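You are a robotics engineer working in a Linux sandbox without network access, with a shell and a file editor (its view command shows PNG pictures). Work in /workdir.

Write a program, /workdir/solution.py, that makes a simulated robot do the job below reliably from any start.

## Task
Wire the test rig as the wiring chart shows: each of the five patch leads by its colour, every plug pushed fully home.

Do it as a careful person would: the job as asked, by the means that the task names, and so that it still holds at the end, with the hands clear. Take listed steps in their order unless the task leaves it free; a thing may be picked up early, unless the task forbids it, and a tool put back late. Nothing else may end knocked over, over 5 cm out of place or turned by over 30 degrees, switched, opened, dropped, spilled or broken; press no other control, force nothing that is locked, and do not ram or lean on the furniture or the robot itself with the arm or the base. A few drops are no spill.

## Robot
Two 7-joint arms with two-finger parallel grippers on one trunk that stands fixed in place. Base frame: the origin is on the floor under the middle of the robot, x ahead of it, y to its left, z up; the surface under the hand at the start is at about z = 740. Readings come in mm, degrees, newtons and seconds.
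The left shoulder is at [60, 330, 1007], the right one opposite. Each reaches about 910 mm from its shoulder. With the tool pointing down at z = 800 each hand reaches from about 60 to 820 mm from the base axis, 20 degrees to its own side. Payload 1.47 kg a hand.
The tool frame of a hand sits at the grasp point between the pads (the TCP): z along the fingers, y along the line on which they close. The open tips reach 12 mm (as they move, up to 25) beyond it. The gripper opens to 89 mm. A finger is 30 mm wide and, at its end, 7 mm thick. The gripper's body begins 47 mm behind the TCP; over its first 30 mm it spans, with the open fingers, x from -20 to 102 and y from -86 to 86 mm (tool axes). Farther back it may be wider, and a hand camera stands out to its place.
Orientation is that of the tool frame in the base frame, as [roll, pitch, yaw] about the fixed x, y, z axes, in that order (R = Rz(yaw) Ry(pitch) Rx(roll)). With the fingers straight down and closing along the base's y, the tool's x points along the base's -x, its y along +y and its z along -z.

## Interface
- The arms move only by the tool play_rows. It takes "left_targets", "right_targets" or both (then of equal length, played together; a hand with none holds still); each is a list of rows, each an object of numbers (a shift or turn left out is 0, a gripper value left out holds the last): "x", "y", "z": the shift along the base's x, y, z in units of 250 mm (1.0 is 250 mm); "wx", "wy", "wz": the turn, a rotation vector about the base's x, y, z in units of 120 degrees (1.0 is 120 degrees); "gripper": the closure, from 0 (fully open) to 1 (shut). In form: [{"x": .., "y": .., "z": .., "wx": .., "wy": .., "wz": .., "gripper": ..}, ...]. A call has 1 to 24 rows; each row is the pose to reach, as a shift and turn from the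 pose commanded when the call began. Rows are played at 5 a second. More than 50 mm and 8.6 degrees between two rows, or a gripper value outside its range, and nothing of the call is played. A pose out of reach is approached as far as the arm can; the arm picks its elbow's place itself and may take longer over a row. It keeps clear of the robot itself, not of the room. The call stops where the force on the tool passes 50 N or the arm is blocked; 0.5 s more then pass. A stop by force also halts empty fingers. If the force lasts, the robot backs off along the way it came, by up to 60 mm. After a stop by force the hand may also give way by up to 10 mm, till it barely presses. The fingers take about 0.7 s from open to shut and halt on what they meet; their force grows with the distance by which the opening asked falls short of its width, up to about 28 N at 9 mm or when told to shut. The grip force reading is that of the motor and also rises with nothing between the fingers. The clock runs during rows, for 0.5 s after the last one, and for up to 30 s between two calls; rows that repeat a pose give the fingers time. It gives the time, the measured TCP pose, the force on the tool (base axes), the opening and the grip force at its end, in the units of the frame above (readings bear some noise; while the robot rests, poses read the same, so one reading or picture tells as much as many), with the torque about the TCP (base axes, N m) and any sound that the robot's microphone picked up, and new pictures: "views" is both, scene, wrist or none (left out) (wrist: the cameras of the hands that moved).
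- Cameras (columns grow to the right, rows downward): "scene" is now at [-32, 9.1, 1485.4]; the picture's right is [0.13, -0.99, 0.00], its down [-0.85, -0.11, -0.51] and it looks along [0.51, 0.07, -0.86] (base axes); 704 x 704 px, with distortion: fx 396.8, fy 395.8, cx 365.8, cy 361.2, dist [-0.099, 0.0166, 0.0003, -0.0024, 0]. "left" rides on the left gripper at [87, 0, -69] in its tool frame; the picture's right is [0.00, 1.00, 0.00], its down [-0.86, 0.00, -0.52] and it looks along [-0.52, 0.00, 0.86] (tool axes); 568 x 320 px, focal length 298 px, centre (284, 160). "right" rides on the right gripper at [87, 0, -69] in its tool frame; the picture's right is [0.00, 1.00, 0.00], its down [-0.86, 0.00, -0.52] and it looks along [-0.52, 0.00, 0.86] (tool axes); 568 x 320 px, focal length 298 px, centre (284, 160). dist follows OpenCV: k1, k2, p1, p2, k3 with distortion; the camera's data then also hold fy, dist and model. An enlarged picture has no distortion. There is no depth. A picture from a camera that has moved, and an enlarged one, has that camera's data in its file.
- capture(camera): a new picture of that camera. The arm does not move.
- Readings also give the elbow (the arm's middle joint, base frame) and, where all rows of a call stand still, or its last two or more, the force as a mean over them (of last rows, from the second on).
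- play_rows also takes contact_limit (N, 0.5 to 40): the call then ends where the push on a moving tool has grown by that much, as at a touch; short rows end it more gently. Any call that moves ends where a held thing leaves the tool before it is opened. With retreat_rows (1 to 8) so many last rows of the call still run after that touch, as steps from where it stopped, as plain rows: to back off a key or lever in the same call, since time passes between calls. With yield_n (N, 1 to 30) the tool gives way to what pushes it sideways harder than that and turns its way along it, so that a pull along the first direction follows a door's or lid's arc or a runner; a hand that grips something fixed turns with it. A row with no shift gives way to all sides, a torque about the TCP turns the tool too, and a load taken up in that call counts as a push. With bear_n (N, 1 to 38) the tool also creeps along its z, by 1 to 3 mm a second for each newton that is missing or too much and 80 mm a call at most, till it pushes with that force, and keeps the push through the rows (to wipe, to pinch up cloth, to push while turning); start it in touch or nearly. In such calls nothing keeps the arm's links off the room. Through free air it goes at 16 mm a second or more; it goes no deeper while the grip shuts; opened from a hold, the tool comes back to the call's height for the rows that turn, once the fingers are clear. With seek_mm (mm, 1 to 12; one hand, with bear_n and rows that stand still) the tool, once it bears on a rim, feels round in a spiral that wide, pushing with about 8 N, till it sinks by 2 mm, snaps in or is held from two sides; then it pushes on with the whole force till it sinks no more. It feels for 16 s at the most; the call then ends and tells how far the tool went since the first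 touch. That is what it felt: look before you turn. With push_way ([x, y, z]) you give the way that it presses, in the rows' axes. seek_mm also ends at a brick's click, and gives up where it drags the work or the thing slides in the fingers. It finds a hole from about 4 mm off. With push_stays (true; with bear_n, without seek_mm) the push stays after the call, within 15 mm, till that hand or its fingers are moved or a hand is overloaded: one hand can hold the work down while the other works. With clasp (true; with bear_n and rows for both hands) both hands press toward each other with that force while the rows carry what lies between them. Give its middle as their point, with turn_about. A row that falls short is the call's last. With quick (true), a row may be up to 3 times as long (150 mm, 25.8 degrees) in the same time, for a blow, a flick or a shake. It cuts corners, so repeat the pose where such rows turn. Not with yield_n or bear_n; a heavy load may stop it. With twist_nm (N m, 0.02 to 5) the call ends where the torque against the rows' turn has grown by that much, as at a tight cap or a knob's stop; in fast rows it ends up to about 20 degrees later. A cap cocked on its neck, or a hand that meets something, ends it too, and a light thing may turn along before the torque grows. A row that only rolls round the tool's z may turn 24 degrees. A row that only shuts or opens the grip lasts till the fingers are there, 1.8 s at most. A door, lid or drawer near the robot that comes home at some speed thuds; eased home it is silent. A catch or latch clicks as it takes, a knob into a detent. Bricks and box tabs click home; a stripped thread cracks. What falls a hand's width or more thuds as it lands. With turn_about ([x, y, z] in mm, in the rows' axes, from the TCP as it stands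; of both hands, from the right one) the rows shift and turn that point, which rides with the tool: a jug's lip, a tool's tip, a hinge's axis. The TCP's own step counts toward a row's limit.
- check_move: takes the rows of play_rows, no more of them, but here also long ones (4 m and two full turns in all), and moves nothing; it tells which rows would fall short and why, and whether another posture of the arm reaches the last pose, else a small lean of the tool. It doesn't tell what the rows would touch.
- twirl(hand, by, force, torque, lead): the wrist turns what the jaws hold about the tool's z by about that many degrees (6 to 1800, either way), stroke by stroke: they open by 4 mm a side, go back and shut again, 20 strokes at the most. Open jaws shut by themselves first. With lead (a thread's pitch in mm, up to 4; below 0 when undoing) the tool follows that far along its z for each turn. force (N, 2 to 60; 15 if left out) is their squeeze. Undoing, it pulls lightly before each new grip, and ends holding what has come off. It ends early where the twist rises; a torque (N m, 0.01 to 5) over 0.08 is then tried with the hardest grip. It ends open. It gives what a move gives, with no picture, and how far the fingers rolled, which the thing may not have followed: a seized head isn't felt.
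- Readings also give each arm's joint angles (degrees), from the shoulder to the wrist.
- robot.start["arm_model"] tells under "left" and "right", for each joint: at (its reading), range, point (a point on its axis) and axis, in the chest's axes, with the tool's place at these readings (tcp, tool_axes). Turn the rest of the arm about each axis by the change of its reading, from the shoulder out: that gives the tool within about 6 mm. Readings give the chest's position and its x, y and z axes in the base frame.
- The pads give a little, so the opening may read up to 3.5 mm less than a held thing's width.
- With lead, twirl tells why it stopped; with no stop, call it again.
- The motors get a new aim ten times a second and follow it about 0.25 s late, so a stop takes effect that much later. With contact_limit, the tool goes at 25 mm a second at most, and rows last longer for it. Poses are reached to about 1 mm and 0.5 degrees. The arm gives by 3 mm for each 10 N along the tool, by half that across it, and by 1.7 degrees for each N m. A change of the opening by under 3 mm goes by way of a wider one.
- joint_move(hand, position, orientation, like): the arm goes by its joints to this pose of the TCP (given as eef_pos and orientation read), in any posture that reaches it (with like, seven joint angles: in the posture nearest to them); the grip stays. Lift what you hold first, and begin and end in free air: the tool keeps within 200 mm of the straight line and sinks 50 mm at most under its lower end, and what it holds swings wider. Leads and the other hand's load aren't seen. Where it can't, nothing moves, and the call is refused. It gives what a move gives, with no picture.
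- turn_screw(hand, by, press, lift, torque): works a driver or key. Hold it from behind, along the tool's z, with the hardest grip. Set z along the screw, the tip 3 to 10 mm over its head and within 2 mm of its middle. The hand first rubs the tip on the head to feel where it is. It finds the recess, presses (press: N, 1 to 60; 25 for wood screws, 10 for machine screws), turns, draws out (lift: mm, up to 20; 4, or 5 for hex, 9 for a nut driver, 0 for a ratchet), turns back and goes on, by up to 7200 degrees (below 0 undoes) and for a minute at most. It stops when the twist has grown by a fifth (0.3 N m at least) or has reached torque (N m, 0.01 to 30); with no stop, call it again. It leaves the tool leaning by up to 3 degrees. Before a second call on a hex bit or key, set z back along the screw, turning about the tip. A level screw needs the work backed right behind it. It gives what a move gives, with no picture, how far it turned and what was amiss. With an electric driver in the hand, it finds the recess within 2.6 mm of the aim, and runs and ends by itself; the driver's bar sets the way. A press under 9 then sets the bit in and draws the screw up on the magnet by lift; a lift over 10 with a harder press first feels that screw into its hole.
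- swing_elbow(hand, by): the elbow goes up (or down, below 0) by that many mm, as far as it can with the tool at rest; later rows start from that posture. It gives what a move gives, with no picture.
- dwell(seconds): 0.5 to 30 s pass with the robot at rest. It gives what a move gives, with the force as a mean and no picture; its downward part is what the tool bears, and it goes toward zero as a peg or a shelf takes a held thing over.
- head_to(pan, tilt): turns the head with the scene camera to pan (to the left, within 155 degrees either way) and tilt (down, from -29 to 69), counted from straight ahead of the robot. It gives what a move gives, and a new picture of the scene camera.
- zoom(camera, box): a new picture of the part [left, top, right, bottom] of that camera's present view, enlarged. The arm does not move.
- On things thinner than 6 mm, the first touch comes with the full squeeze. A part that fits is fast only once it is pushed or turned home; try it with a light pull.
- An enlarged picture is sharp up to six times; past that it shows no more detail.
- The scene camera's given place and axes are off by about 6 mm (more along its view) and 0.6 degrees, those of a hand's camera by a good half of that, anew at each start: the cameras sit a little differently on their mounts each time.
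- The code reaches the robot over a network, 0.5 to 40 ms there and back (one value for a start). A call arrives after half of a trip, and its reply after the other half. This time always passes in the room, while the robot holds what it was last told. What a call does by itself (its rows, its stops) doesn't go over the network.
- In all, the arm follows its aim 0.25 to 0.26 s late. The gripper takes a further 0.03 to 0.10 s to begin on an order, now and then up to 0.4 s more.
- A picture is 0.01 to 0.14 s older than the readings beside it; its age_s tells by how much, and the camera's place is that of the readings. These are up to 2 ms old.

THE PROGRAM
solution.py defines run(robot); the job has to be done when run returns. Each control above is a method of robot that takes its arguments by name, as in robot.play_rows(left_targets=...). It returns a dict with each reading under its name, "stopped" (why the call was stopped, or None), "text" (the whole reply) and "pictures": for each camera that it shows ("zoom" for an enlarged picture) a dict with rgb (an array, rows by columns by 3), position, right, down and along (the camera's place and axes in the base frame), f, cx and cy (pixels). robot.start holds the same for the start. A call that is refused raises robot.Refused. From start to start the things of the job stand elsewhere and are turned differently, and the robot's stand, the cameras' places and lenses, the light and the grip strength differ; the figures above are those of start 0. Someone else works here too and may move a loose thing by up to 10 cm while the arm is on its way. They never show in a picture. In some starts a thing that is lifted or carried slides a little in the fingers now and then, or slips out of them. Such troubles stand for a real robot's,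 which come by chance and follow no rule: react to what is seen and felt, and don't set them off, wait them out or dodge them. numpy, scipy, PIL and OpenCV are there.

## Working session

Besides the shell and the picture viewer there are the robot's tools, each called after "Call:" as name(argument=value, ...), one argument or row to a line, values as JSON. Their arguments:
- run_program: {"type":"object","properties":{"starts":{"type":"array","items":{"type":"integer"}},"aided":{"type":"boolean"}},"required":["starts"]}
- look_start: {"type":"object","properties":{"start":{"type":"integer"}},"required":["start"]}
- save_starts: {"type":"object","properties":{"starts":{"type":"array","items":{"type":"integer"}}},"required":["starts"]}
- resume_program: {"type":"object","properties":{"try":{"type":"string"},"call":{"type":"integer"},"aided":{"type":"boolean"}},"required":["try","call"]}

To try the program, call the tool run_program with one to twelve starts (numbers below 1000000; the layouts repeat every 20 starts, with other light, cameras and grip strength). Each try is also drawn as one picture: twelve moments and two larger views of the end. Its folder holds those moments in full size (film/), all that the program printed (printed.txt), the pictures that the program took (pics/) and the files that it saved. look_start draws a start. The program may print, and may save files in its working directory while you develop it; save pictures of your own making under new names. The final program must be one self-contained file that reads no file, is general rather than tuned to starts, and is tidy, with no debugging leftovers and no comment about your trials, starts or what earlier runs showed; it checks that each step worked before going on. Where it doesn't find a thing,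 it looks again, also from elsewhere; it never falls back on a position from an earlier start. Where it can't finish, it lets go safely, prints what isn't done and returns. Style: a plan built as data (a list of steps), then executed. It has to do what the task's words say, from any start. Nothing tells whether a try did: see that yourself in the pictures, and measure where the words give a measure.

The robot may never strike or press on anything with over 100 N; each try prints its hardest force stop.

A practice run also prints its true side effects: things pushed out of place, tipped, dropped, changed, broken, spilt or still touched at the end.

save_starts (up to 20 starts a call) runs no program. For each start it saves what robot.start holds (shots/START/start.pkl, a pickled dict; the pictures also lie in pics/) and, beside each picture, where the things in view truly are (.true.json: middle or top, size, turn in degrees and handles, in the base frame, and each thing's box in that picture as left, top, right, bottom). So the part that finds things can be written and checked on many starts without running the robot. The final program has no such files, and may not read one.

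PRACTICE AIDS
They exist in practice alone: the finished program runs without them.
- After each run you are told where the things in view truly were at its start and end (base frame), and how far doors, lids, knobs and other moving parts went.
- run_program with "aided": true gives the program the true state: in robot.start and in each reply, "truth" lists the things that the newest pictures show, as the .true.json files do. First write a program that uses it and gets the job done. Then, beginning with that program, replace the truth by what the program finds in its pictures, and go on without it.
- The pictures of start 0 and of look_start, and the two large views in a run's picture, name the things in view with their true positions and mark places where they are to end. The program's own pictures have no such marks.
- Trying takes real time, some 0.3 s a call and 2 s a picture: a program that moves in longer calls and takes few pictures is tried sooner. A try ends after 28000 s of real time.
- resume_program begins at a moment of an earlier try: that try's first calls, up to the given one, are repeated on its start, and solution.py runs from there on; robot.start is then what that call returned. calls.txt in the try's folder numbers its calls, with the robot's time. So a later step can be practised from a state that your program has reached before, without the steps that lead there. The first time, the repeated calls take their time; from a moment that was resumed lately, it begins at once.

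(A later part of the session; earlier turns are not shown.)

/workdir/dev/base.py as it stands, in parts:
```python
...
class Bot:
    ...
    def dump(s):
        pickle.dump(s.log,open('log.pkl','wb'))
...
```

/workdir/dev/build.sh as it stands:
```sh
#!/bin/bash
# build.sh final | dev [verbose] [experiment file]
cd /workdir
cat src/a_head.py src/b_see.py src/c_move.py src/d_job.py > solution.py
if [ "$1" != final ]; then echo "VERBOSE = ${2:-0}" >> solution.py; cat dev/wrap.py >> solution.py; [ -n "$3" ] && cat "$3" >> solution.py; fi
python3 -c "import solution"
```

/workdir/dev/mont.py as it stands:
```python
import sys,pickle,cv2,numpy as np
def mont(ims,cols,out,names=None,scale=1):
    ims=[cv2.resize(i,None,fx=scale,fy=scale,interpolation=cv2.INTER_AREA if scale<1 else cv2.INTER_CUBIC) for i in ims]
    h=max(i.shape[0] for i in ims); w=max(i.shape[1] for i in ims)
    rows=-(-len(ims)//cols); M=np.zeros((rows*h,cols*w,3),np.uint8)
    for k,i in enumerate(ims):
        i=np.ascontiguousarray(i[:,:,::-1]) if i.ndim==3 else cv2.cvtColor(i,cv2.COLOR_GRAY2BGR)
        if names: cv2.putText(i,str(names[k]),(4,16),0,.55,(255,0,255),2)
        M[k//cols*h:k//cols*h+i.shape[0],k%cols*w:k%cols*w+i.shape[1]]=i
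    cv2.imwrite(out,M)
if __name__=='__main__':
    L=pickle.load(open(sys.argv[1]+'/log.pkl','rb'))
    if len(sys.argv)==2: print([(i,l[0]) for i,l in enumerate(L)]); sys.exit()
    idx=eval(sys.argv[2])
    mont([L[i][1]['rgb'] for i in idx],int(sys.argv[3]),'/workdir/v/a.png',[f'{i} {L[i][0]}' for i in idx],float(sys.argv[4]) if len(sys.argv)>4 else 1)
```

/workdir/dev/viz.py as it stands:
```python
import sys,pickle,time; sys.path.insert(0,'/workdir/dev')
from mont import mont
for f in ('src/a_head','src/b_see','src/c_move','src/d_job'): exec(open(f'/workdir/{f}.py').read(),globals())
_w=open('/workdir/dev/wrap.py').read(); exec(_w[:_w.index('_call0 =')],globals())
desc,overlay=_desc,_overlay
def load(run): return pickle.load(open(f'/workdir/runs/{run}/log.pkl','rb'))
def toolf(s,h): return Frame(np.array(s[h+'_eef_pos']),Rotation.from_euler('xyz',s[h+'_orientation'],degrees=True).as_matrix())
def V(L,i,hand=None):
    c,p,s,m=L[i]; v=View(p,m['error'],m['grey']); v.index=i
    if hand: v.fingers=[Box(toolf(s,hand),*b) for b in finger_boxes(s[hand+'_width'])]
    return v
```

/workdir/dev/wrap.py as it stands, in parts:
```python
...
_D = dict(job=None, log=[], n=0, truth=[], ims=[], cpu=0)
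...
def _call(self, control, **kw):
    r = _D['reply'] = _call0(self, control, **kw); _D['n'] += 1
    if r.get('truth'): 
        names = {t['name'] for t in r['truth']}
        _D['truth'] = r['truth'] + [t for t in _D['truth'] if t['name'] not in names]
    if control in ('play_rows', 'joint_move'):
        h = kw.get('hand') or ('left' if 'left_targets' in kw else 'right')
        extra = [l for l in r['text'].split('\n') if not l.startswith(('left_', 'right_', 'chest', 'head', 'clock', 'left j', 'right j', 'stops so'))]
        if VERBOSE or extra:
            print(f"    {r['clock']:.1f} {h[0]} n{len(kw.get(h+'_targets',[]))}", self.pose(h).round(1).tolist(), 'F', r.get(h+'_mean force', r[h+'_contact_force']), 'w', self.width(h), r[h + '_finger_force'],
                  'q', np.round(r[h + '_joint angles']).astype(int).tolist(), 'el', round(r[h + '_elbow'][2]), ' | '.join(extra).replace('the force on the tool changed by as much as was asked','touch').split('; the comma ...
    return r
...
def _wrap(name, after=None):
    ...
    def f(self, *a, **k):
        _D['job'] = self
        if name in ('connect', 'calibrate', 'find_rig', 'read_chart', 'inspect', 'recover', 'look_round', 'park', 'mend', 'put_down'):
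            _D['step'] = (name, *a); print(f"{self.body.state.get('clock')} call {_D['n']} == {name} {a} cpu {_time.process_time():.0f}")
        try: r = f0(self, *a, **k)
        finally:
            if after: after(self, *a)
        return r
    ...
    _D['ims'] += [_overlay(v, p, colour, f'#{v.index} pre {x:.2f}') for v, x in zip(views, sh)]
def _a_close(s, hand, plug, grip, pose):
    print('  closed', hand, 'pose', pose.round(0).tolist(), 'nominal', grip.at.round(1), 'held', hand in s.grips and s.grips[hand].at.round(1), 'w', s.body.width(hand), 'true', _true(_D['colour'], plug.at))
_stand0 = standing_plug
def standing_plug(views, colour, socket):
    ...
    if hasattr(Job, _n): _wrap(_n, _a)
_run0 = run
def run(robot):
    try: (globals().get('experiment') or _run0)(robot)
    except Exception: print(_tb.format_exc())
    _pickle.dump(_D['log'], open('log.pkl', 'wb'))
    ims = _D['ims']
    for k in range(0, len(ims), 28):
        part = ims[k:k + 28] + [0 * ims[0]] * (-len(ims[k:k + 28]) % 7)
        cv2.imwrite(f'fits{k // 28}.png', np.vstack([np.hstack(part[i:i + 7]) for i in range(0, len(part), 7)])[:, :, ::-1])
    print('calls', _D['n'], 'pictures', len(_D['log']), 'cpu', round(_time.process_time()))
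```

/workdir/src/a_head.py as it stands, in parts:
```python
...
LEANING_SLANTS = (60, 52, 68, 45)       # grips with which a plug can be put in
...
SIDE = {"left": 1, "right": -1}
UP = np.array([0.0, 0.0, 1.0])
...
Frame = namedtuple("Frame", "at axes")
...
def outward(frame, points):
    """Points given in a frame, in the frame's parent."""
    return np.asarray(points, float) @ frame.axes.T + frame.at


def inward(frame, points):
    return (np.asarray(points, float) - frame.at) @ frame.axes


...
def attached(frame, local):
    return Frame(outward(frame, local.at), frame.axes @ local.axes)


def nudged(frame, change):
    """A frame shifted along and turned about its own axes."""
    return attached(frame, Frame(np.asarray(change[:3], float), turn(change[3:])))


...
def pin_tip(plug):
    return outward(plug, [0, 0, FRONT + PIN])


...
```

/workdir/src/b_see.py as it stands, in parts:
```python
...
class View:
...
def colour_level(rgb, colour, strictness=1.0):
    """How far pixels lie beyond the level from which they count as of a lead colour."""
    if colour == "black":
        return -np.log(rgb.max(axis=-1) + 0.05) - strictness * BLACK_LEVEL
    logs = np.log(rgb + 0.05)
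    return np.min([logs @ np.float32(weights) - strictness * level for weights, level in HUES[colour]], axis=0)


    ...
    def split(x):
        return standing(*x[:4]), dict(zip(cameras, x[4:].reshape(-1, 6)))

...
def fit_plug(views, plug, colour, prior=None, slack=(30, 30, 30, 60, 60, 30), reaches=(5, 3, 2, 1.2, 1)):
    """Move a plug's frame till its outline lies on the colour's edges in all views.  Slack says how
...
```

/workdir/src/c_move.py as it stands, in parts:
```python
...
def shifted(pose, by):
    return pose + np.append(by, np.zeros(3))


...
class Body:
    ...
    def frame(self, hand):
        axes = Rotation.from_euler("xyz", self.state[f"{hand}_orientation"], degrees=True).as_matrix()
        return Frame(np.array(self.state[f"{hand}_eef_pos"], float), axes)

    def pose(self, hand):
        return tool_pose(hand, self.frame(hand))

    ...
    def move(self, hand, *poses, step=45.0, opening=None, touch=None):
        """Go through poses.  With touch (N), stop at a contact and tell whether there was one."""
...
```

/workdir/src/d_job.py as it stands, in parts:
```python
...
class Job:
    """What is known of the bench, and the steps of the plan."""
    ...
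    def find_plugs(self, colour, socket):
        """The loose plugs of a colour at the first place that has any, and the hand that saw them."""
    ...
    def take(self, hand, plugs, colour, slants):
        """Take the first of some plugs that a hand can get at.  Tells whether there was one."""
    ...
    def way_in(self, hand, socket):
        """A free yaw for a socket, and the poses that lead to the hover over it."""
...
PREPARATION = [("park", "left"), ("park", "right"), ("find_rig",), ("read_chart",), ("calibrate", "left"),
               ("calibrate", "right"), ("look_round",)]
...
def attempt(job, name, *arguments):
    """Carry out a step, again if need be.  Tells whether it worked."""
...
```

View /workdir/v/a.png

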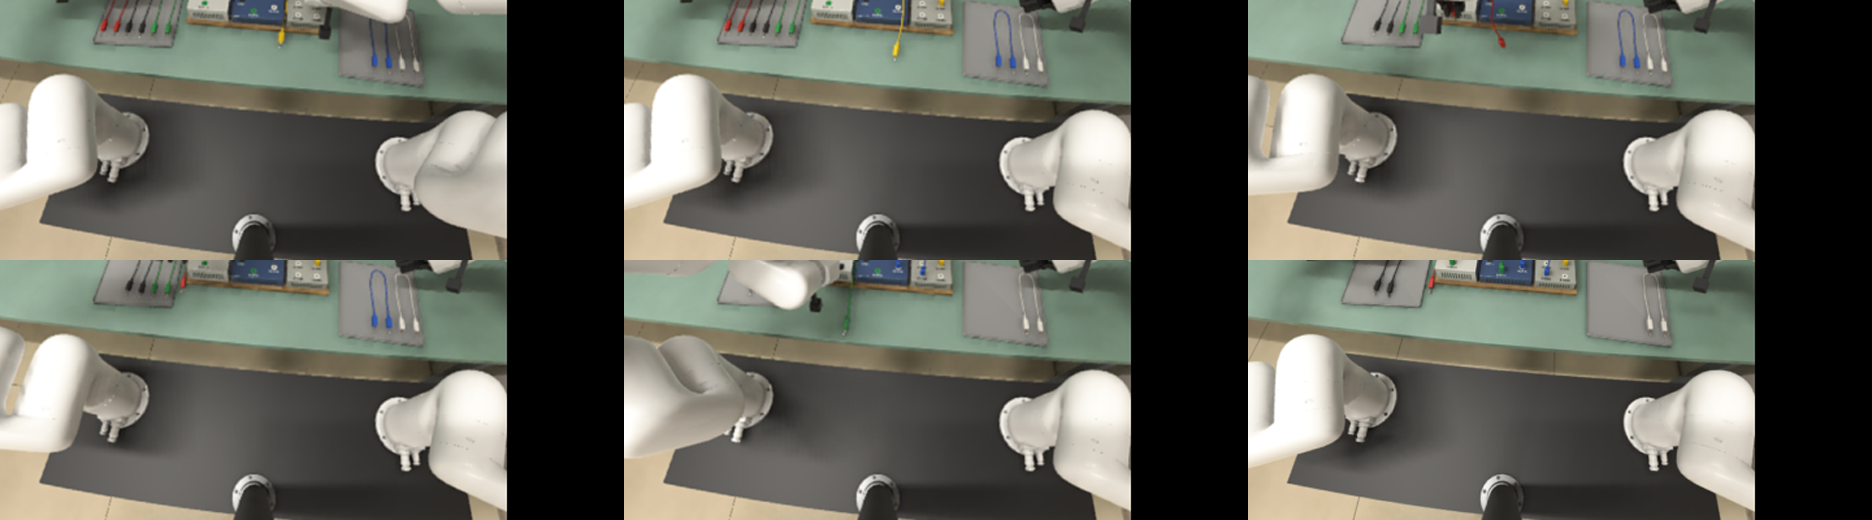

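View /workdir/v/b.png

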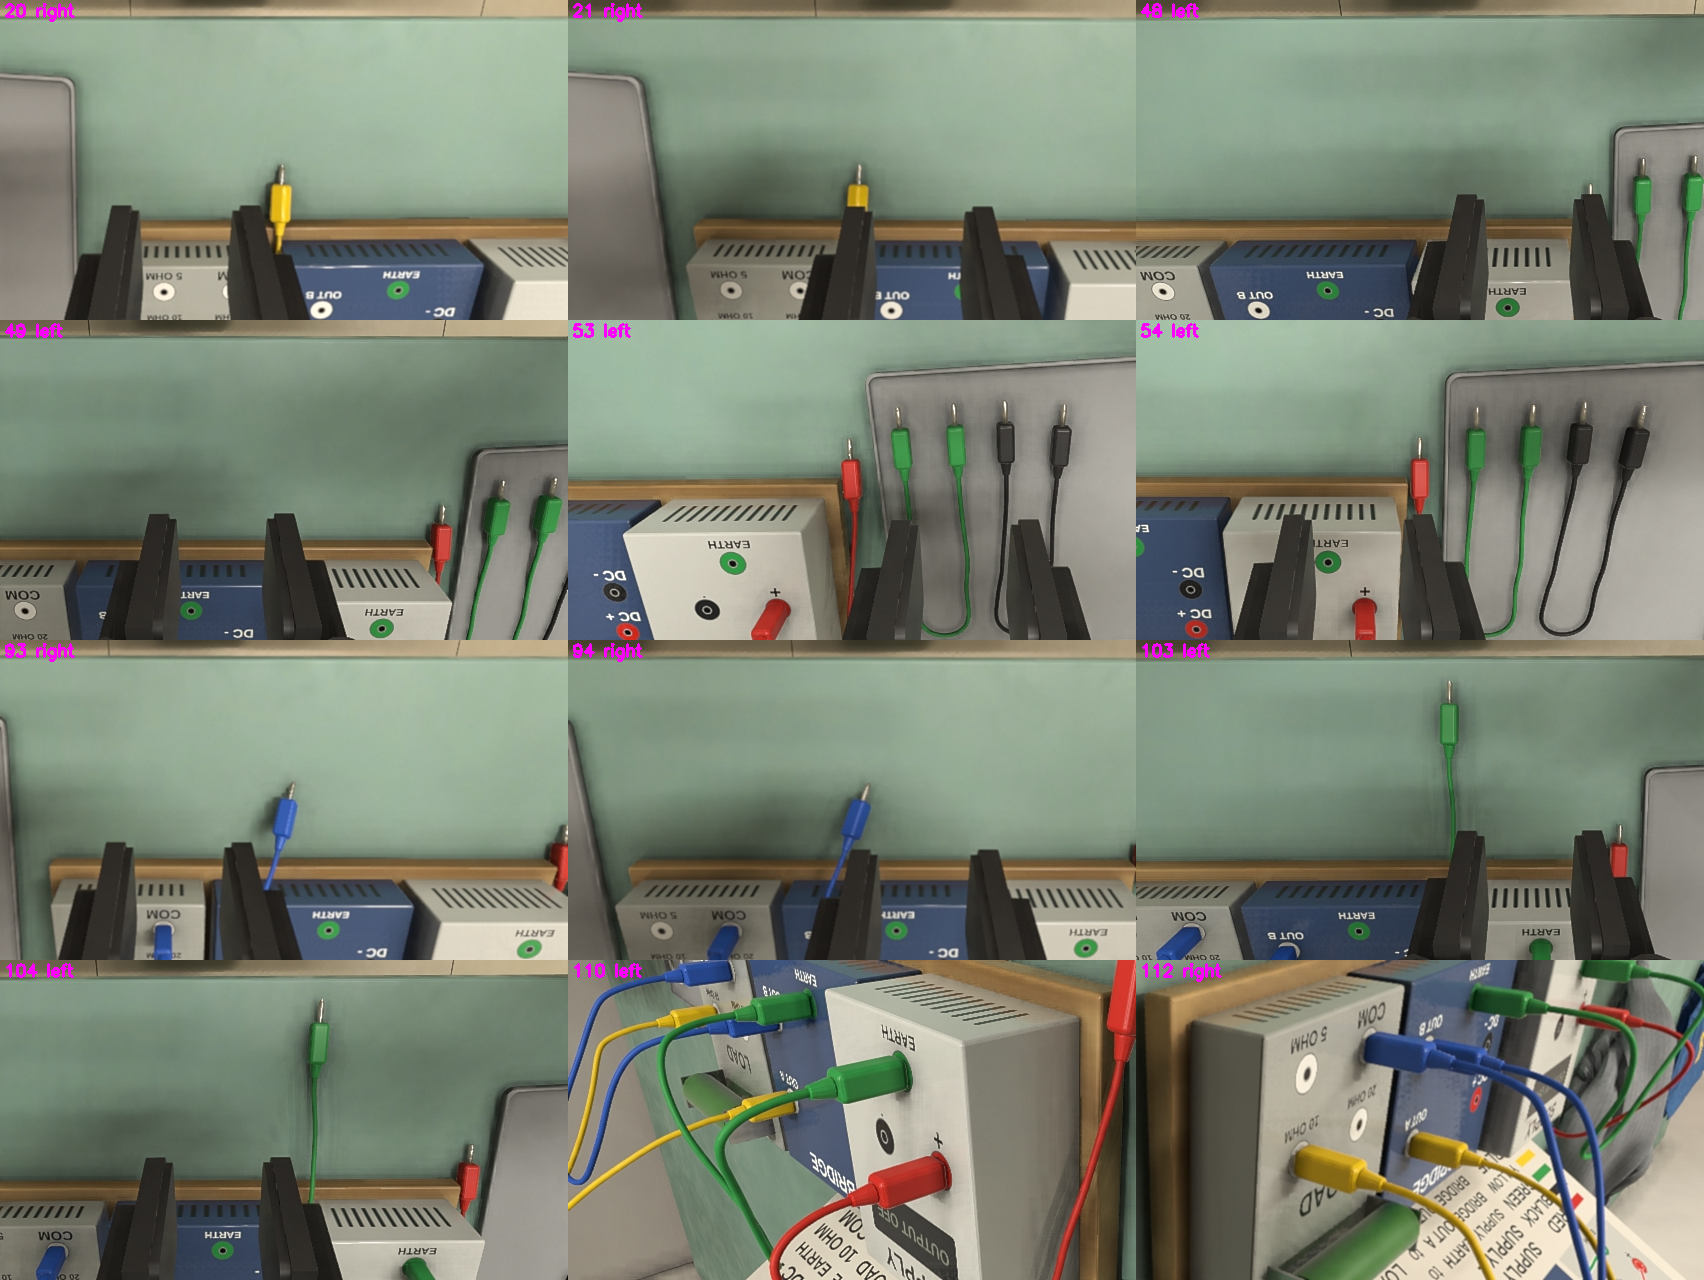

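```bash
cd /workdir; python3 - <<'E'
import cv2,glob,numpy as np,pickle
fs=['runs/009_start0/film/05_208s.png','runs/009_start0/film/02_65s.png','runs/008_start0/film/04_62s.png','runs/008_start0/film/05_73s.png']
ims=[cv2.resize(cv2.imread(f)[60:280,200:480],None,fx=3,fy=3,interpolation=cv2.INTER_CUBIC) for f in fs]
cv2.imwrite('v/a.png',np.vstack([np.hstack(ims[:2]),np.hstack(ims[2:])]))
L=pickle.load(open('runs/009_start0/log.pkl','rb'))
for i in (18,19,46,47,48,91,92,101,102):
    print(i,L[i][2]['clock'],[(t['name'],t['centre'],t.get('tilt'),t.get('corners')) for t in L[i][3]['truth'] if t['name'].startswith(L[i][3]['step'][1])])
E
sed -n 135,165p runs/009_start0/calls.txt | cut -c1-150
```

```text
18 65.1 [('yellow patch lead', [482.0, -69.0, 836.0], None, [[463.0, -124.0, 865.0], [535.0, -68.0, 850.0], [498.0, -42.0, 812.0], [390.0, -33.0, 765.0]]), ('yellow banana plug', [366.0, -31.0, 753.0], 64, None), ('yellow banana plug', [461.0, -124.0, 838.0], 3, None)]
19 65.1 [('yellow patch lead', [482.0, -69.0, 836.0], None, [[463.0, -124.0, 865.0], [535.0, -68.0, 850.0], [498.0, -42.0, 812.0], [390.0, -33.0, 765.0]]), ('yellow banana plug', [366.0, -31.0, 753.0], 64, None), ('yellow banana plug', [461.0, -124.0, 839.0], 3, None)]
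46 214.0 []
47 214.0 []
48 226.0 [('red patch lead', [497.0, 233.0, 819.0], None, [[553.0, 227.0, 827.0], [552.0, 233.0, 810.0], [413.0, 255.0, 754.0], [413.0, 255.0, 754.0]]), ('red banana plug', [386.0, 254.0, 749.0], 79, None), ('red banana plug', [459.0, 212.0, 827.0], 1, None)]
135 169.1 s play_rows
136 171.2 s play_rows
137 172.7 s play_rows
138 174.2 s play_rows
139 180.4 s play_rows
140 181.8 s joint_move
141 184.1 s play_rows
142 187.4 s play_rows
143 187.4 s zoom
144 189.3 s play_rows
145 189.3 s zoom
146 192.2 s check_move
147 195.2 s play_rows
148 195.2 s zoom
149 195.4 s check_move
150 196.7 s play_rows
151 197.5 s play_rows
152 199.0 s play_rows
153 200.1 s play_rows
154 205.4 s play_rows
155 207.8 s play_rows
156 210.3 s play_rows
157 210.3 s check_move
158 214.0 s play_rows
159 214.0 s zoom
160 214.1 s zoom
161 215.6 s play_rows
162 217.9 s play_rows
163 220.0 s play_rows
164 221.6 s play_rows
165 223.1 s play_rowsTraceback (most recent call last):
  File "<stdin>", line 7, in <module>
IndexError: tuple index out of range
```

View /workdir/v/a.png

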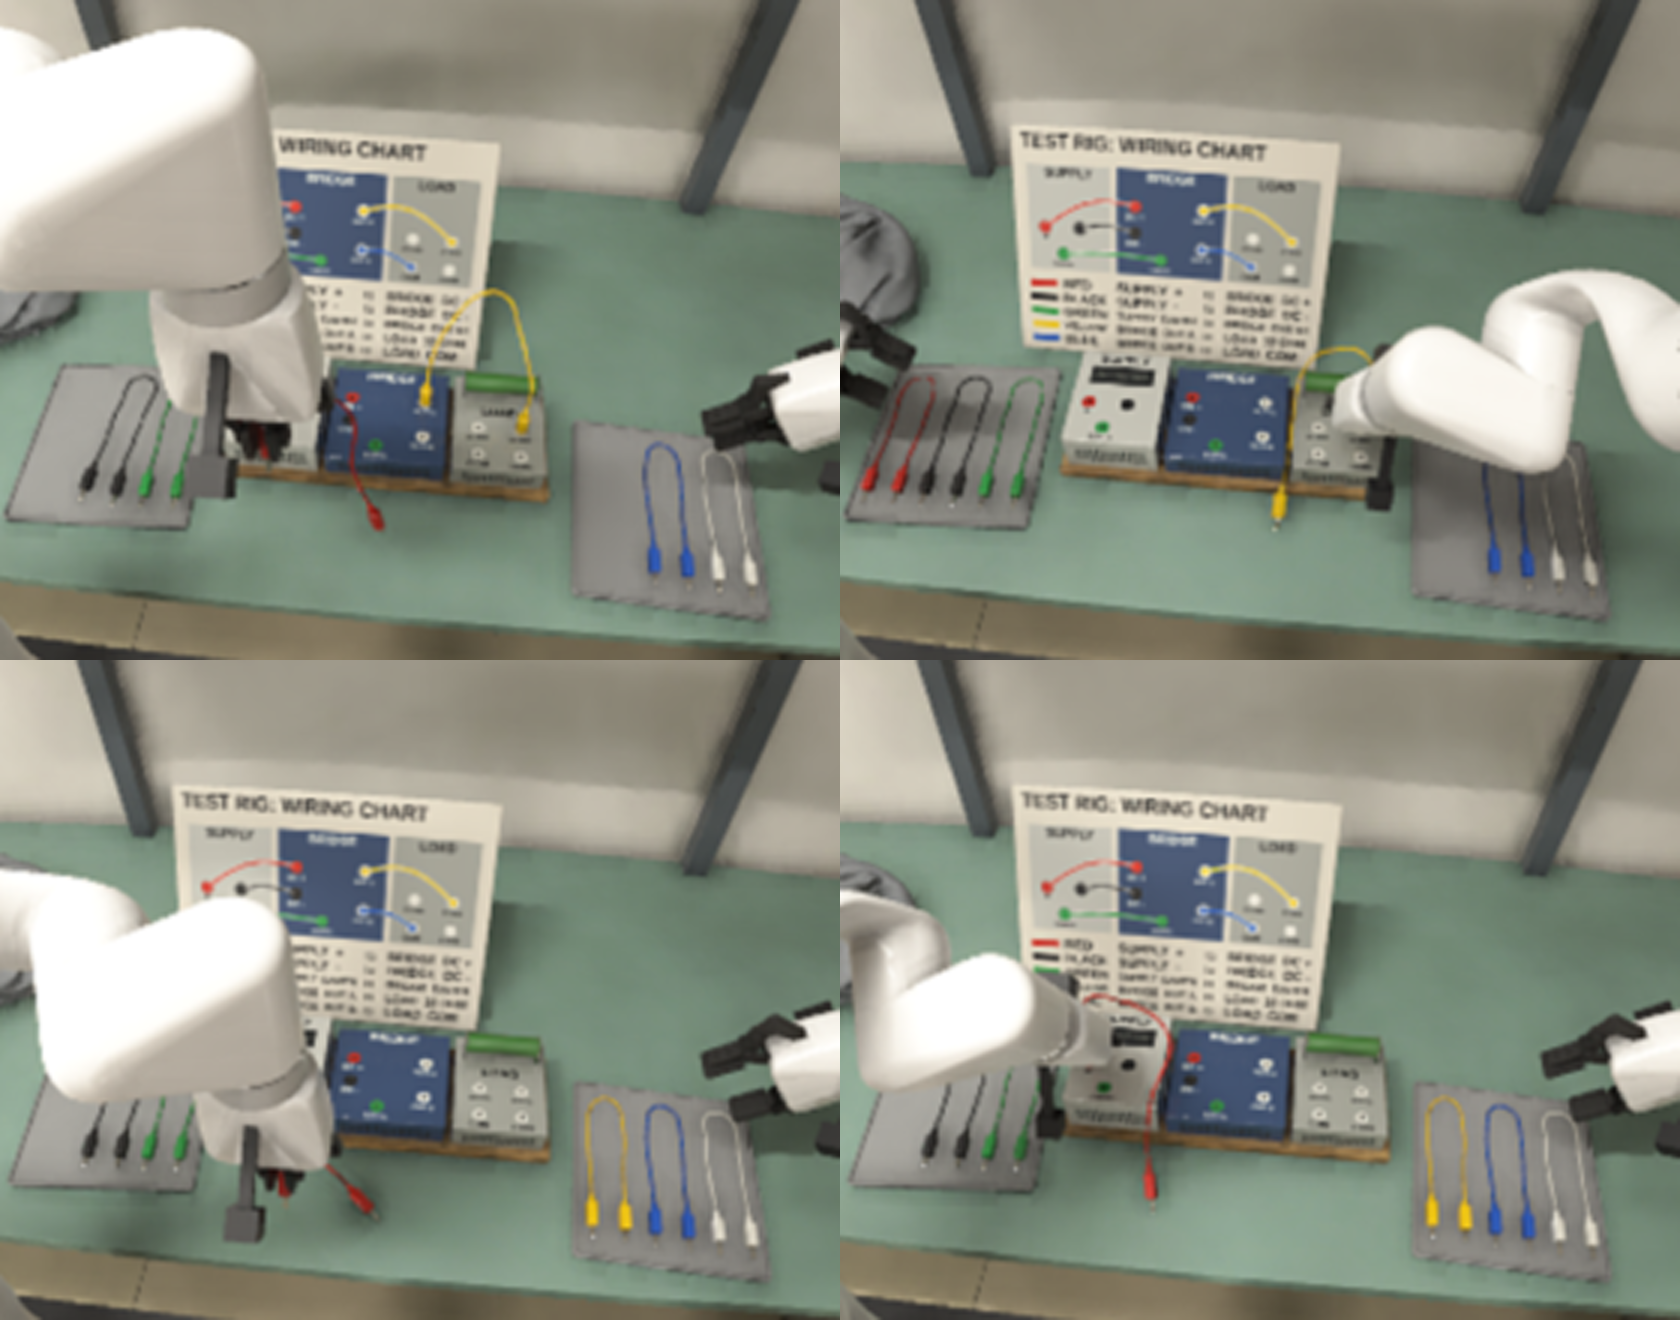

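```bash
cd /workdir; python3 - <<'E'
w=open('dev/wrap.py').read()
w=w.replace("_run0 = run\n",'''def _snapshot(job, label):
    e = job.eyes
    pics = {k: {**{a: b for a, b in p.items() if a != 'rgb'}, 'shape': p['rgb'].shape} for k, p in e.pictures.items()}
    _D.setdefault('states', []).append(dict(label=label, clock=job.body.state.get('clock'), state=_pickle.dumps(dict(
        pics=pics, mounts={k: tuple(m) for k, m in e.mounts.items()}, errors=e.errors, greys=e.greys, rig=tuple(job.rig), chart=tuple(job.chart), wiring=job.wiring,
        seated=job.seated, entered=job.entered, hints=job.hints, grips={k: tuple(m) for k, m in job.grips.items()}, body={k: v for k, v in job.body.state.items() if k not in ('pictures', 'truth')}))))
def _restore(robot, blob):
    s = _pickle.loads(blob); start = robot.start
    pics = {k: {**p, 'rgb': np.zeros(p['shape'], np.uint8)} for k, p in s['pics'].items()}
    robot.start = {**s['body'], **start, 'pictures': pics}
    job = _D['job'] = Job(robot); e = job.eyes
    e.mounts = {k: Frame(*m) for k, m in s['mounts'].items()}; e.errors, e.greys = s['errors'], s['greys']
    job.rig, job.chart = Frame(*s['rig']), Frame(*s['chart']); job.grips = {k: Frame(*m) for k, m in s['grips'].items()}
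    job.wiring, job.seated, job.entered, job.hints = s['wiring'], s['seated'], s['entered'], s['hints']
    return job
_recover0 = Job.recover
def _recover(self):
    _D['troubles'] = _D.get('troubles', 0) + 1
    if _D['troubles'] > globals().get('MAX_TROUBLES', 5): raise RuntimeError('too many troubles')
    _recover0(self)
Job.recover = _recover
_run0 = run
''')
w=w.replace("            _D['step'] = (name, *a); print(","            if name in ('connect', 'calibrate', 'inspect'): _D['step'] = (name, *a)\n            if name in ('connect', 'inspect'): _snapshot(self, (name, *a))\n            print(")
w=w.replace("def _a_close(s, hand, plug, grip, pose):\n","def _a_close(s, hand, plug, grip, pose):\n    _snapshot(s, ('closed', hand, _D['colour']))\n")
w=w.replace("    _pickle.dump(_D['log'], open('log.pkl', 'wb'))\n","    _pickle.dump(_D['log'], open('log.pkl', 'wb')); _pickle.dump(_D.get('states'), open('states.pkl', 'wb'))\n")
w=w.replace("""        names = {t['name'] for t in r['truth']}
        _D['truth'] = r['truth'] + [t for t in _D['truth'] if t['name'] not in names]""","""        names = {t['name'] for t in r['truth']}
        _D['truth'] = r['truth'] + [t for t in _D['truth'] if t['name'] not in names]""")
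open('dev/wrap.py','w').write(w)
open('dev/resume.py','w').write('''import sys,pickle
run=sys.argv[1]; S=pickle.load(open(f'/workdir/runs/{run}/states.pkl','rb'))
calls=[l.split() for l in open(f'/workdir/runs/{run}/calls.txt') if l[0].isdigit()]
def call(s): return [c[0] for c in calls if abs(float(c[1])-s['clock'])<.11 and c[3] in ('play_rows','joint_move')]
if len(sys.argv)==2:
    for k,s in enumerate(S): print(k,s['label'],s['clock'],call(s))
else:
    s=S[int(sys.argv[2])]; print(s['label'],'resume at call',call(s))
    open('/workdir/dev/eR.py','w').write(f"BLOB = {s['state']!r}\\n"+open(sys.argv[3]).read())
''')
E
cat > dev/e2.py <<'E'
def watch(job, colour, n, dt, label):
    for k in range(n):
        r = job.body.call('zoom', camera='scene', box=[150, 150, 550, 550])
        P = [(t['centre'], t.get('tilt')) for t in r['truth'] if t['name'] == colour + ' banana plug']
        T = job.body.frame('left').at
        print(label, k, [(inward(job.rig, c).round().tolist(), t) for c, t in P if np.linalg.norm(c - T) > 50], 'hand', inward(job.rig, T).round().tolist())
        _time.sleep(dt)
def experiment(robot):
    job = Job(robot); b = job.body
    for step in PREPARATION: attempt(job, *step)
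    colour, socket = 'red', 'SUPPLY +'
    hand, plugs = job.find_plugs(colour, socket)
    job.take(hand, plugs, colour, LEANING_SLANTS)
    start = b.pose(hand)
    over = np.array([*outward(job.rig, [-215, 82, 320]), 0, 0, 0])
    top = np.array([start[0] - 30, start[1] - 20 * SIDE[hand], over[2], 0, 0, 0])
    b.move(hand, shifted(start, 100 * UP), top, over, step=20)
    watch(job, colour, 14, 0.15, 'top')
    robot.dwell(seconds=3)
    watch(job, colour, 8, 0.15, 'later')
    for k in range(4):
        b.move(hand, shifted(over, -30 * (k + 1) * UP), step=12)
        watch(job, colour, 1, 0, 'down')
    yaw, (gate, hover) = job.way_in(hand, socket)
    s = b.pose(hand)
    for p in ((s + gate) / 2, gate, (gate + hover) / 2, hover):
        b.move(hand, p, step=20)
        watch(job, colour, 1, 0, 'way')
E
dev/build.sh dev 0 dev/e2.py
```

```text
(no output)
```

Call:
run_program(
  starts=[0],
  aided=true,
)

```text
start 0: the program ran to its end; ended at 79 s after 83 calls; force stops 0; side effects: red patch b is still touched; picture: runs/010_start0/film.png
truly, at the start (base frame, mm): red patch lead middle [458.0, 471.0, 748.0]; red banana plug middle [352.0, 485.0, 751.0], turned -87.0 degrees; red banana plug middle [354.0, 445.0, 751.0], turned -87.0 degrees; black patch lead middle [462.0, 394.0, 748.0]; black banana plug middle [356.0, 409.0, 751.0], turned -87.0 degrees; black banana plug middle [358.0, 369.0, 751.0], turned -87.0 degrees; green patch lead middle [466.0, 319.0, 748.0]; green banana plug middle [360.0, 333.0, 751.0], turned -87.0 degrees; green banana plug middle [362.0, 293.0, 751.0], turned -87.0 degrees; yellow patch lead middle [424.0, -240.0, 748.0]; yellow banana plug middle [321.0, -213.0, 751.0], turned -94.0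 degrees; yellow banana plug middle [319.0, -253.0, 751.0], turned -94.0 degrees; blue patch lead middle [420.0, -316.0, 748.0]; blue banana plug middle [316.0, -289.0, 751.0], turned -94.0 degrees; blue banana plug middle [314.0, -329.0, 751.0], turned -94.0 degrees; test rig middle [470.0, 40.0, 783.0], turned -90.0 degrees
truly, at the end (base frame, mm): red patch lead middle [453.0, 208.0, 849.0]; red banana plug middle [345.0, 153.0, 760.0], turned -166.0 degrees; red banana plug middle [458.0, 212.0, 861.0], turned -90.0 degrees; black patch lead middle [462.0, 394.0, 748.0]; black banana plug middle [356.0, 409.0, 751.0], turned -87.0 degrees; black banana plug middle [358.0, 369.0, 751.0], turned -87.0 degrees; green patch lead middle [466.0, 319.0, 748.0]; green banana plug middle [360.0, 333.0, 751.0], turned -87.0 degrees; green banana plug middle [362.0, 294.0, 751.0], turned -88.0 degrees; yellow patch lead middle [424.0, -240.0, 748.0]; yellow banana plug middle [321.0, -213.0, 751.0], turned -94.0 degrees; yellow banana plug middle [319.0, -253.0, 751.0], turned -94.0 degrees; blue patch lead middle [420.0, -316.0, 748.0]; blue banana plug middle [316.0, -289.0, 751.0], turned -94.0 degrees; blue banana plug middle [314.0, -329.0, 751.0], turned -94.0 degrees; second lead tray middle [388.0, -314.0, 744.0], turned -94.0 degrees
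  rig now [470.4  39.9 740.3] -0.07
  stereo #15 red [356.0, 445.0, 752.0] true [([352.0, 485.0, 751.0], -87.0, 90), ([354.0, 445.0, 751.0], -87.0, 90)]
     found c[353.3, 485.2, 750.0] psi 4 tilt 93.0 roll 1 [0.83, 0.88] clutter 0.095
     found c[355.1, 445.3, 750.1] psi 3 tilt 91.7 roll -2 [0.86, 0.84] clutter 0.013
  refit #17 c[354.3, 445.6, 750.9] psi 3 tilt 92.4 roll -4 [0.95] true [([354.0, 445.0, 751.0], -87.0, 90)]
  closed left pose [376.0, 447.0, 770.0, 3.0, -0.0, 62.0] nominal [-8.2  0.  25.3] held [-8.   0.  26.5] w 12.8 true [([354.0, 445.0, 752.0], -87.0, 90)]
top 0 [([-124.0, 170.0, 63.0], 17)] hand [-216.0, 82.0, 321.0]
top 1 [([-125.0, 161.0, 61.0], 15)] hand [-216.0, 82.0, 321.0]
top 2 [([-127.0, 154.0, 58.0], 14)] hand [-216.0, 82.0, 321.0]
top 3 [([-128.0, 147.0, 56.0], 12)] hand [-216.0, 82.0, 321.0]
top 4 [([-129.0, 142.0, 55.0], 11)] hand [-216.0, 82.0, 321.0]
top 5 [([-130.0, 137.0, 53.0], 10)] hand [-216.0, 82.0, 321.0]
top 6 [([-131.0, 133.0, 52.0], 9)] hand [-216.0, 82.0, 321.0]
top 7 [([-132.0, 130.0, 52.0], 8)] hand [-216.0, 82.0, 321.0]
top 8 [([-133.0, 126.0, 51.0], 8)] hand [-216.0, 82.0, 321.0]
top 9 [([-133.0, 124.0, 50.0], 7)] hand [-216.0, 82.0, 321.0]
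top 10 [([-134.0, 121.0, 50.0], 7)] hand [-216.0, 82.0, 321.0]
top 11 [([-134.0, 119.0, 49.0], 6)] hand [-216.0, 82.0, 321.0]
top 12 [([-135.0, 117.0, 49.0], 6)] hand [-216.0, 82.0, 321.0]
top 13 [([-135.0, 114.0, 48.0], 6)] hand [-216.0, 82.0, 321.0]
later 0 [([-137.0, 99.0, 46.0], 4)] hand [-216.0, 82.0, 321.0]
later 1 [([-137.0, 99.0, 46.0], 4)] hand [-216.0, 82.0, 321.0]
later 2 [([-137.0, 99.0, 46.0], 4)] hand [-216.0, 82.0, 321.0]
later 3 [([-137.0, 99.0, 46.0], 4)] hand [-216.0, 82.0, 321.0]
later 4 [([-137.0, 99.0, 46.0], 4)] hand [-216.0, 82.0, 321.0]
later 5 [([-137.0, 99.0, 46.0], 4)] hand [-216.0, 82.0, 321.0]
later 6 [([-137.0, 99.0, 46.0], 4)] hand [-216.0, 82.0, 321.0]
later 7 [([-137.0, 99.0, 46.0], 4)] hand [-216.0, 82.0, 321.0]
down 0 [([-133.0, 98.0, 28.0], 9)] hand [-214.0, 83.0, 290.0]
down 0 [([-127.0, 97.0, 27.0], 21)] hand [-215.0, 84.0, 260.0]
down 0 [([-122.0, 98.0, 24.0], 32)] hand [-215.0, 82.0, 230.0]
down 0 [([-119.0, 104.0, 22.0], 42)] hand [-215.0, 82.0, 200.0]
way 0 [([-120.0, 103.0, 21.0], 43)] hand [-160.0, 126.0, 176.0]
way 0 [([-126.0, 113.0, 19.0], 49)] hand [-101.0, 173.0, 153.0]
way 0 [([-126.0, 113.0, 20.0], 48)] hand [-67.0, 172.0, 150.0]
way 0 [([-126.0, 113.0, 20.0], 47)] hand [-32.0, 172.0, 143.0]
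calls 79 pictures 18 cpu 17
```

```bash
cd /workdir; python3 dev/resume.py 010_start0; cat > dev/e3.py <<'E'
def watch(job, colour, label):
    r = job.body.call('zoom', camera='scene', box=[150, 150, 550, 550])
    P = [(t['centre'], t.get('tilt')) for t in r['truth'] if t['name'] == colour + ' banana plug']
    T = job.body.frame('left').at
    print(label, job.body.state['clock'], [(inward(job.rig, c).round().tolist(), t) for c, t in P if np.linalg.norm(c - T) > 50], 'hand', inward(job.rig, T).round().tolist())
def experiment(robot):
    job = _restore(robot, BLOB); b = job.body
    colour, socket, hand = 'red', 'SUPPLY +', 'left'
    start = b.pose(hand)
    over = np.array([*outward(job.rig, [-215, 82, 320]), 0, 0, 0])
    top = np.array([start[0] - 30, start[1] - 20 * SIDE[hand], over[2], 0, 0, 0])
    b.move(hand, shifted(start, 100 * UP), top, over, step=20)
    watch(job, colour, 'top')
    for k in range(10):
        b.call('dwell', seconds=0.5 if k % 2 else 0.7); watch(job, colour, 'top')
E
python3 dev/resume.py 010_start0 0 dev/e3.py; dev/build.sh dev 0 dev/eR.py; sed -n 28,48p runs/010_start0/calls.txt
```

```text
0 ('closed', 'left', 'red') 54.1 ['41']
('closed', 'left', 'red') resume at call ['41']
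28 35.5 s zoom
29 35.6 s zoom
30 41.2 s play_rows
31 41.2 s zoom
32 42.4 s play_rows
33 42.4 s zoom
34 46.1 s check_move
35 49.1 s play_rows
36 49.1 s zoom
37 49.5 s check_move
38 50.8 s play_rows
39 51.5 s play_rows
40 53.0 s play_rows
41 54.1 s play_rows
42 59.5 s play_rows
43 61.4 s play_rows
44 61.4 s zoom
45 61.6 s zoom
46 61.9 s zoom
47 62.0 s zoom
48 62.2 s zoom
```

Call:
resume_program(
  try="010_start0",
  call=41,
  aided=true,
)

```text
start 0: the program ran to its end; ended at 73 s after 23 calls; force stops 0; side effects: red patch b is still touched; picture: runs/011_start0/film.png
truly, at the start (base frame, mm): red patch lead middle [458.0, 471.0, 748.0]; red banana plug middle [352.0, 485.0, 751.0], turned -87.0 degrees; red banana plug middle [354.0, 445.0, 751.0], turned -87.0 degrees; black patch lead middle [462.0, 394.0, 748.0]; black banana plug middle [356.0, 409.0, 751.0], turned -87.0 degrees; black banana plug middle [358.0, 369.0, 751.0], turned -87.0 degrees; green patch lead middle [466.0, 319.0, 748.0]; green banana plug middle [360.0, 333.0, 751.0], turned -87.0 degrees; green banana plug middle [362.0, 293.0, 751.0], turned -87.0 degrees; yellow patch lead middle [424.0, -240.0, 748.0]; yellow banana plug middle [321.0, -213.0, 751.0], turned -94.0 degrees; yellow banana plug middle [319.0, -253.0, 751.0], turned -94.0 degrees; blue patch lead middle [420.0, -316.0, 748.0]; blue banana plug middle [316.0, -289.0, 751.0], turned -94.0 degrees; blue banana plug middle [314.0, -329.0, 751.0], turned -94.0 degrees; test rig middle [470.0, 40.0, 783.0], turned -90.0 degrees
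truly, at the end (base frame, mm): red patch lead middle [328.0, 117.0, 963.0]; red banana plug middle [338.0, 128.0, 785.0], turned 115.0 degrees; red banana plug middle [260.0, 123.0, 1032.0], turned -90.0 degrees; black patch lead middle [462.0, 394.0, 748.0]; black banana plug middle [356.0, 409.0, 751.0], turned -87.0 degrees; black banana plug middle [358.0, 369.0, 751.0], turned -87.0 degrees; green patch lead middle [466.0, 319.0, 748.0]; green banana plug middle [360.0, 333.0, 751.0], turned -87.0 degrees; green banana plug middle [362.0, 293.0, 751.0], turned -87.0 degrees; yellow patch lead middle [424.0, -240.0, 748.0]; yellow banana plug middle [321.0, -213.0, 751.0], turned -94.0 degrees; yellow banana plug middle [319.0, -253.0, 751.0], turned -94.0 degrees; blue patch lead middle [420.0, -316.0, 748.0]; blue banana plug middle [316.0, -289.0, 751.0], turned -94.0 degrees; blue banana plug middle [314.0, -329.0, 751.0], turned -94.0 degrees; second lead tray middle [388.0, -314.0, 744.0], turned -94.0 degrees
top 61.4 [([-182.0, 23.0, 53.0], 19)] hand [-216.0, 82.0, 320.0]
top 62.7 [([-178.0, 31.0, 50.0], 16)] hand [-216.0, 82.0, 320.0]
top 63.8 [([-181.0, 87.0, 44.0], 12)] hand [-216.0, 82.0, 320.0]
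top 65.1 [([-179.0, 103.0, 45.0], 12)] hand [-216.0, 82.0, 320.0]
top 66.2 [([-130.0, 131.0, 50.0], 8)] hand [-216.0, 82.0, 320.0]
top 67.4 [([-119.0, 119.0, 49.0], 6)] hand [-216.0, 82.0, 320.0]
top 68.5 [([-97.0, 77.0, 50.0], 5)] hand [-216.0, 82.0, 320.0]
top 69.8 [([-107.0, 68.0, 48.0], 5)] hand [-216.0, 82.0, 320.0]
top 70.9 [([-117.0, 80.0, 46.0], 2)] hand [-216.0, 82.0, 320.0]
top 72.2 [([-127.0, 86.0, 45.0], 1)] hand [-216.0, 82.0, 320.0]
top 73.2 [([-132.0, 88.0, 45.0], 2)] hand [-216.0, 82.0, 320.0]
calls 23 pictures 0 cpu 2
```

```bash
cd /workdir; cat > dev/t7.py <<'E'
import viz
from viz import *
L=load('009_start0')
ims=[]
for i in (23,25,29,33):
    m=L[i][3]; s=L[i][2]; tool=toolf(s,'right'); prior=attached(tool,Frame(*m['grips']['right']))
    vs=[V(L,i,'right'),V(L,i+1,'right')]
    tr=min([t for t in L[i+1][3]['truth'] if t['name']=='yellow banana plug'],key=lambda t:np.linalg.norm(t['centre']-prior.at))
    print(i,'true',tr['centre'],tr['tilt'],tr['yaw'])
    for rnd in (2.5,1.8,1.2):
        viz.ROUNDING=rnd
        p0=nudged(prior,[0,0,0,0,0,45])
        fits=[fit_plug(vs,nudged(p0,[0,0,sl,0,t,0]),'yellow',p0,(8,1,8,25,25,5)) for sl,t in product((0,-7,7),(0,-10,10))]
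        p,sh=max(fits,key=lambda f:f[1].sum())
        print('  ',rnd,desc(p),sh.round(2),'tip',pin_tip(p).round(1))
        if i in (23,33): ims+=[overlay(v,p,'yellow',str(rnd),size=310) for v in vs]
mont(ims,6,'v/a.png')
E
python3 dev/t7.py
```

```text
23 true [492.0, -4.0, 842.0] 2 -139.0
   2.5 c[489.8, -2.9, 842.1] psi -11 tilt 8.6 roll 35 [0.76 0.7 ] tip [485.6  -2.1 814.4]
   1.8 c[489.4, -2.5, 842.3] psi -14 tilt 9.8 roll 31 [0.67 0.67] tip [484.8  -1.3 814.7]
   1.2 c[489.5, -2.3, 842.3] psi -18 tilt 9.9 roll 28 [0.6  0.62] tip [ 4.849e+02 -8.000e-01  8.148e+02]
25 true [494.0, -4.0, 841.0] 3 -139.0
   2.5 c[491.6, -3.3, 841.2] psi -15 tilt 3.7 roll 32 [0.7  0.74] tip [489.8  -2.8 813.3]
   1.8 c[491.4, -3.0, 841.4] psi -23 tilt 4.3 roll 25 [0.58 0.65] tip [489.4  -2.1 813.4]
   1.2 c[491.3, -2.7, 841.5] psi -30 tilt 5.0 roll 18 [0.52 0.64] tip [489.1  -1.5 813.6]
29 true [493.0, -4.0, 840.0] 4 -139.0
   2.5 c[490.4, -3.0, 841.1] psi -18 tilt 2.3 roll 28 [0.66 0.65] tip [489.3  -2.7 813.1]
   1.8 c[490.4, -2.7, 841.2] psi -32 tilt 2.7 roll 15 [0.57 0.64] tip [489.2  -2.  813.2]
   1.2 c[490.1, -2.5, 841.3] psi -35 tilt 3.5 roll 12 [0.49 0.68] tip [488.7  -1.5 813.4]
33 true [494.0, -4.0, 840.0] 5 -140.0
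   2.5 c[491.3, -3.5, 841.0] psi -10 tilt 1.9 roll 37 [0.68 0.67] tip [490.4  -3.3 813.1]
   1.8 c[491.2, -3.2, 841.2] psi -25 tilt 2.4 roll 22 [0.57 0.67] tip [490.2  -2.7 813.2]
   1.2 c[491.0, -2.9, 841.3] psi -31 tilt 3.2 roll 15 [0.48 0.68] tip [489.7  -2.1 813.3]
```

View /workdir/v/a.png

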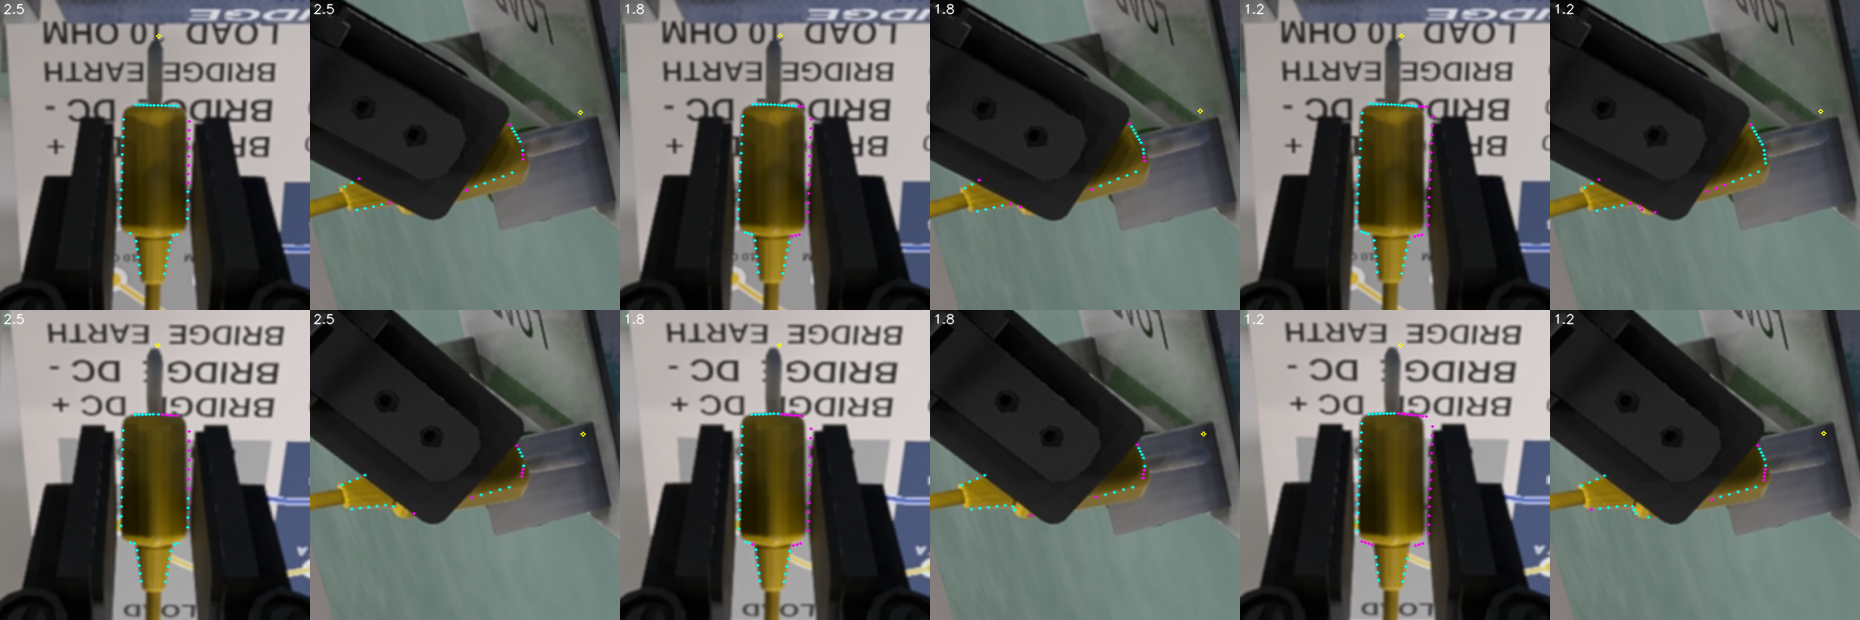

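```bash
cd /workdir; cat > dev/t8.py <<'E'
from viz import *
L=load('009_start0')
ims=[]
for i,col in ((19,'yellow'),(24,'yellow'),(42,'yellow'),(47,'red'),(92,'blue'),(97,'blue'),(102,'green'),(107,'green')):
    v=V(L,i); c=np.array(v.image.shape[1::-1])//2
    im=v.image[c[1]-90:c[1]+90,c[0]-110:c[0]+110]
    lv=colour_level(im,col)
    ims+=[np.clip(im*150,0,255).astype(np.uint8), cv2.applyColorMap(np.clip(128+lv*160,0,255).astype(np.uint8),cv2.COLORMAP_TURBO)[:,:,::-1]]
mont(ims,4,'v/a.png',scale=2)
E
python3 dev/t8.py
```

```text
(no output)
```

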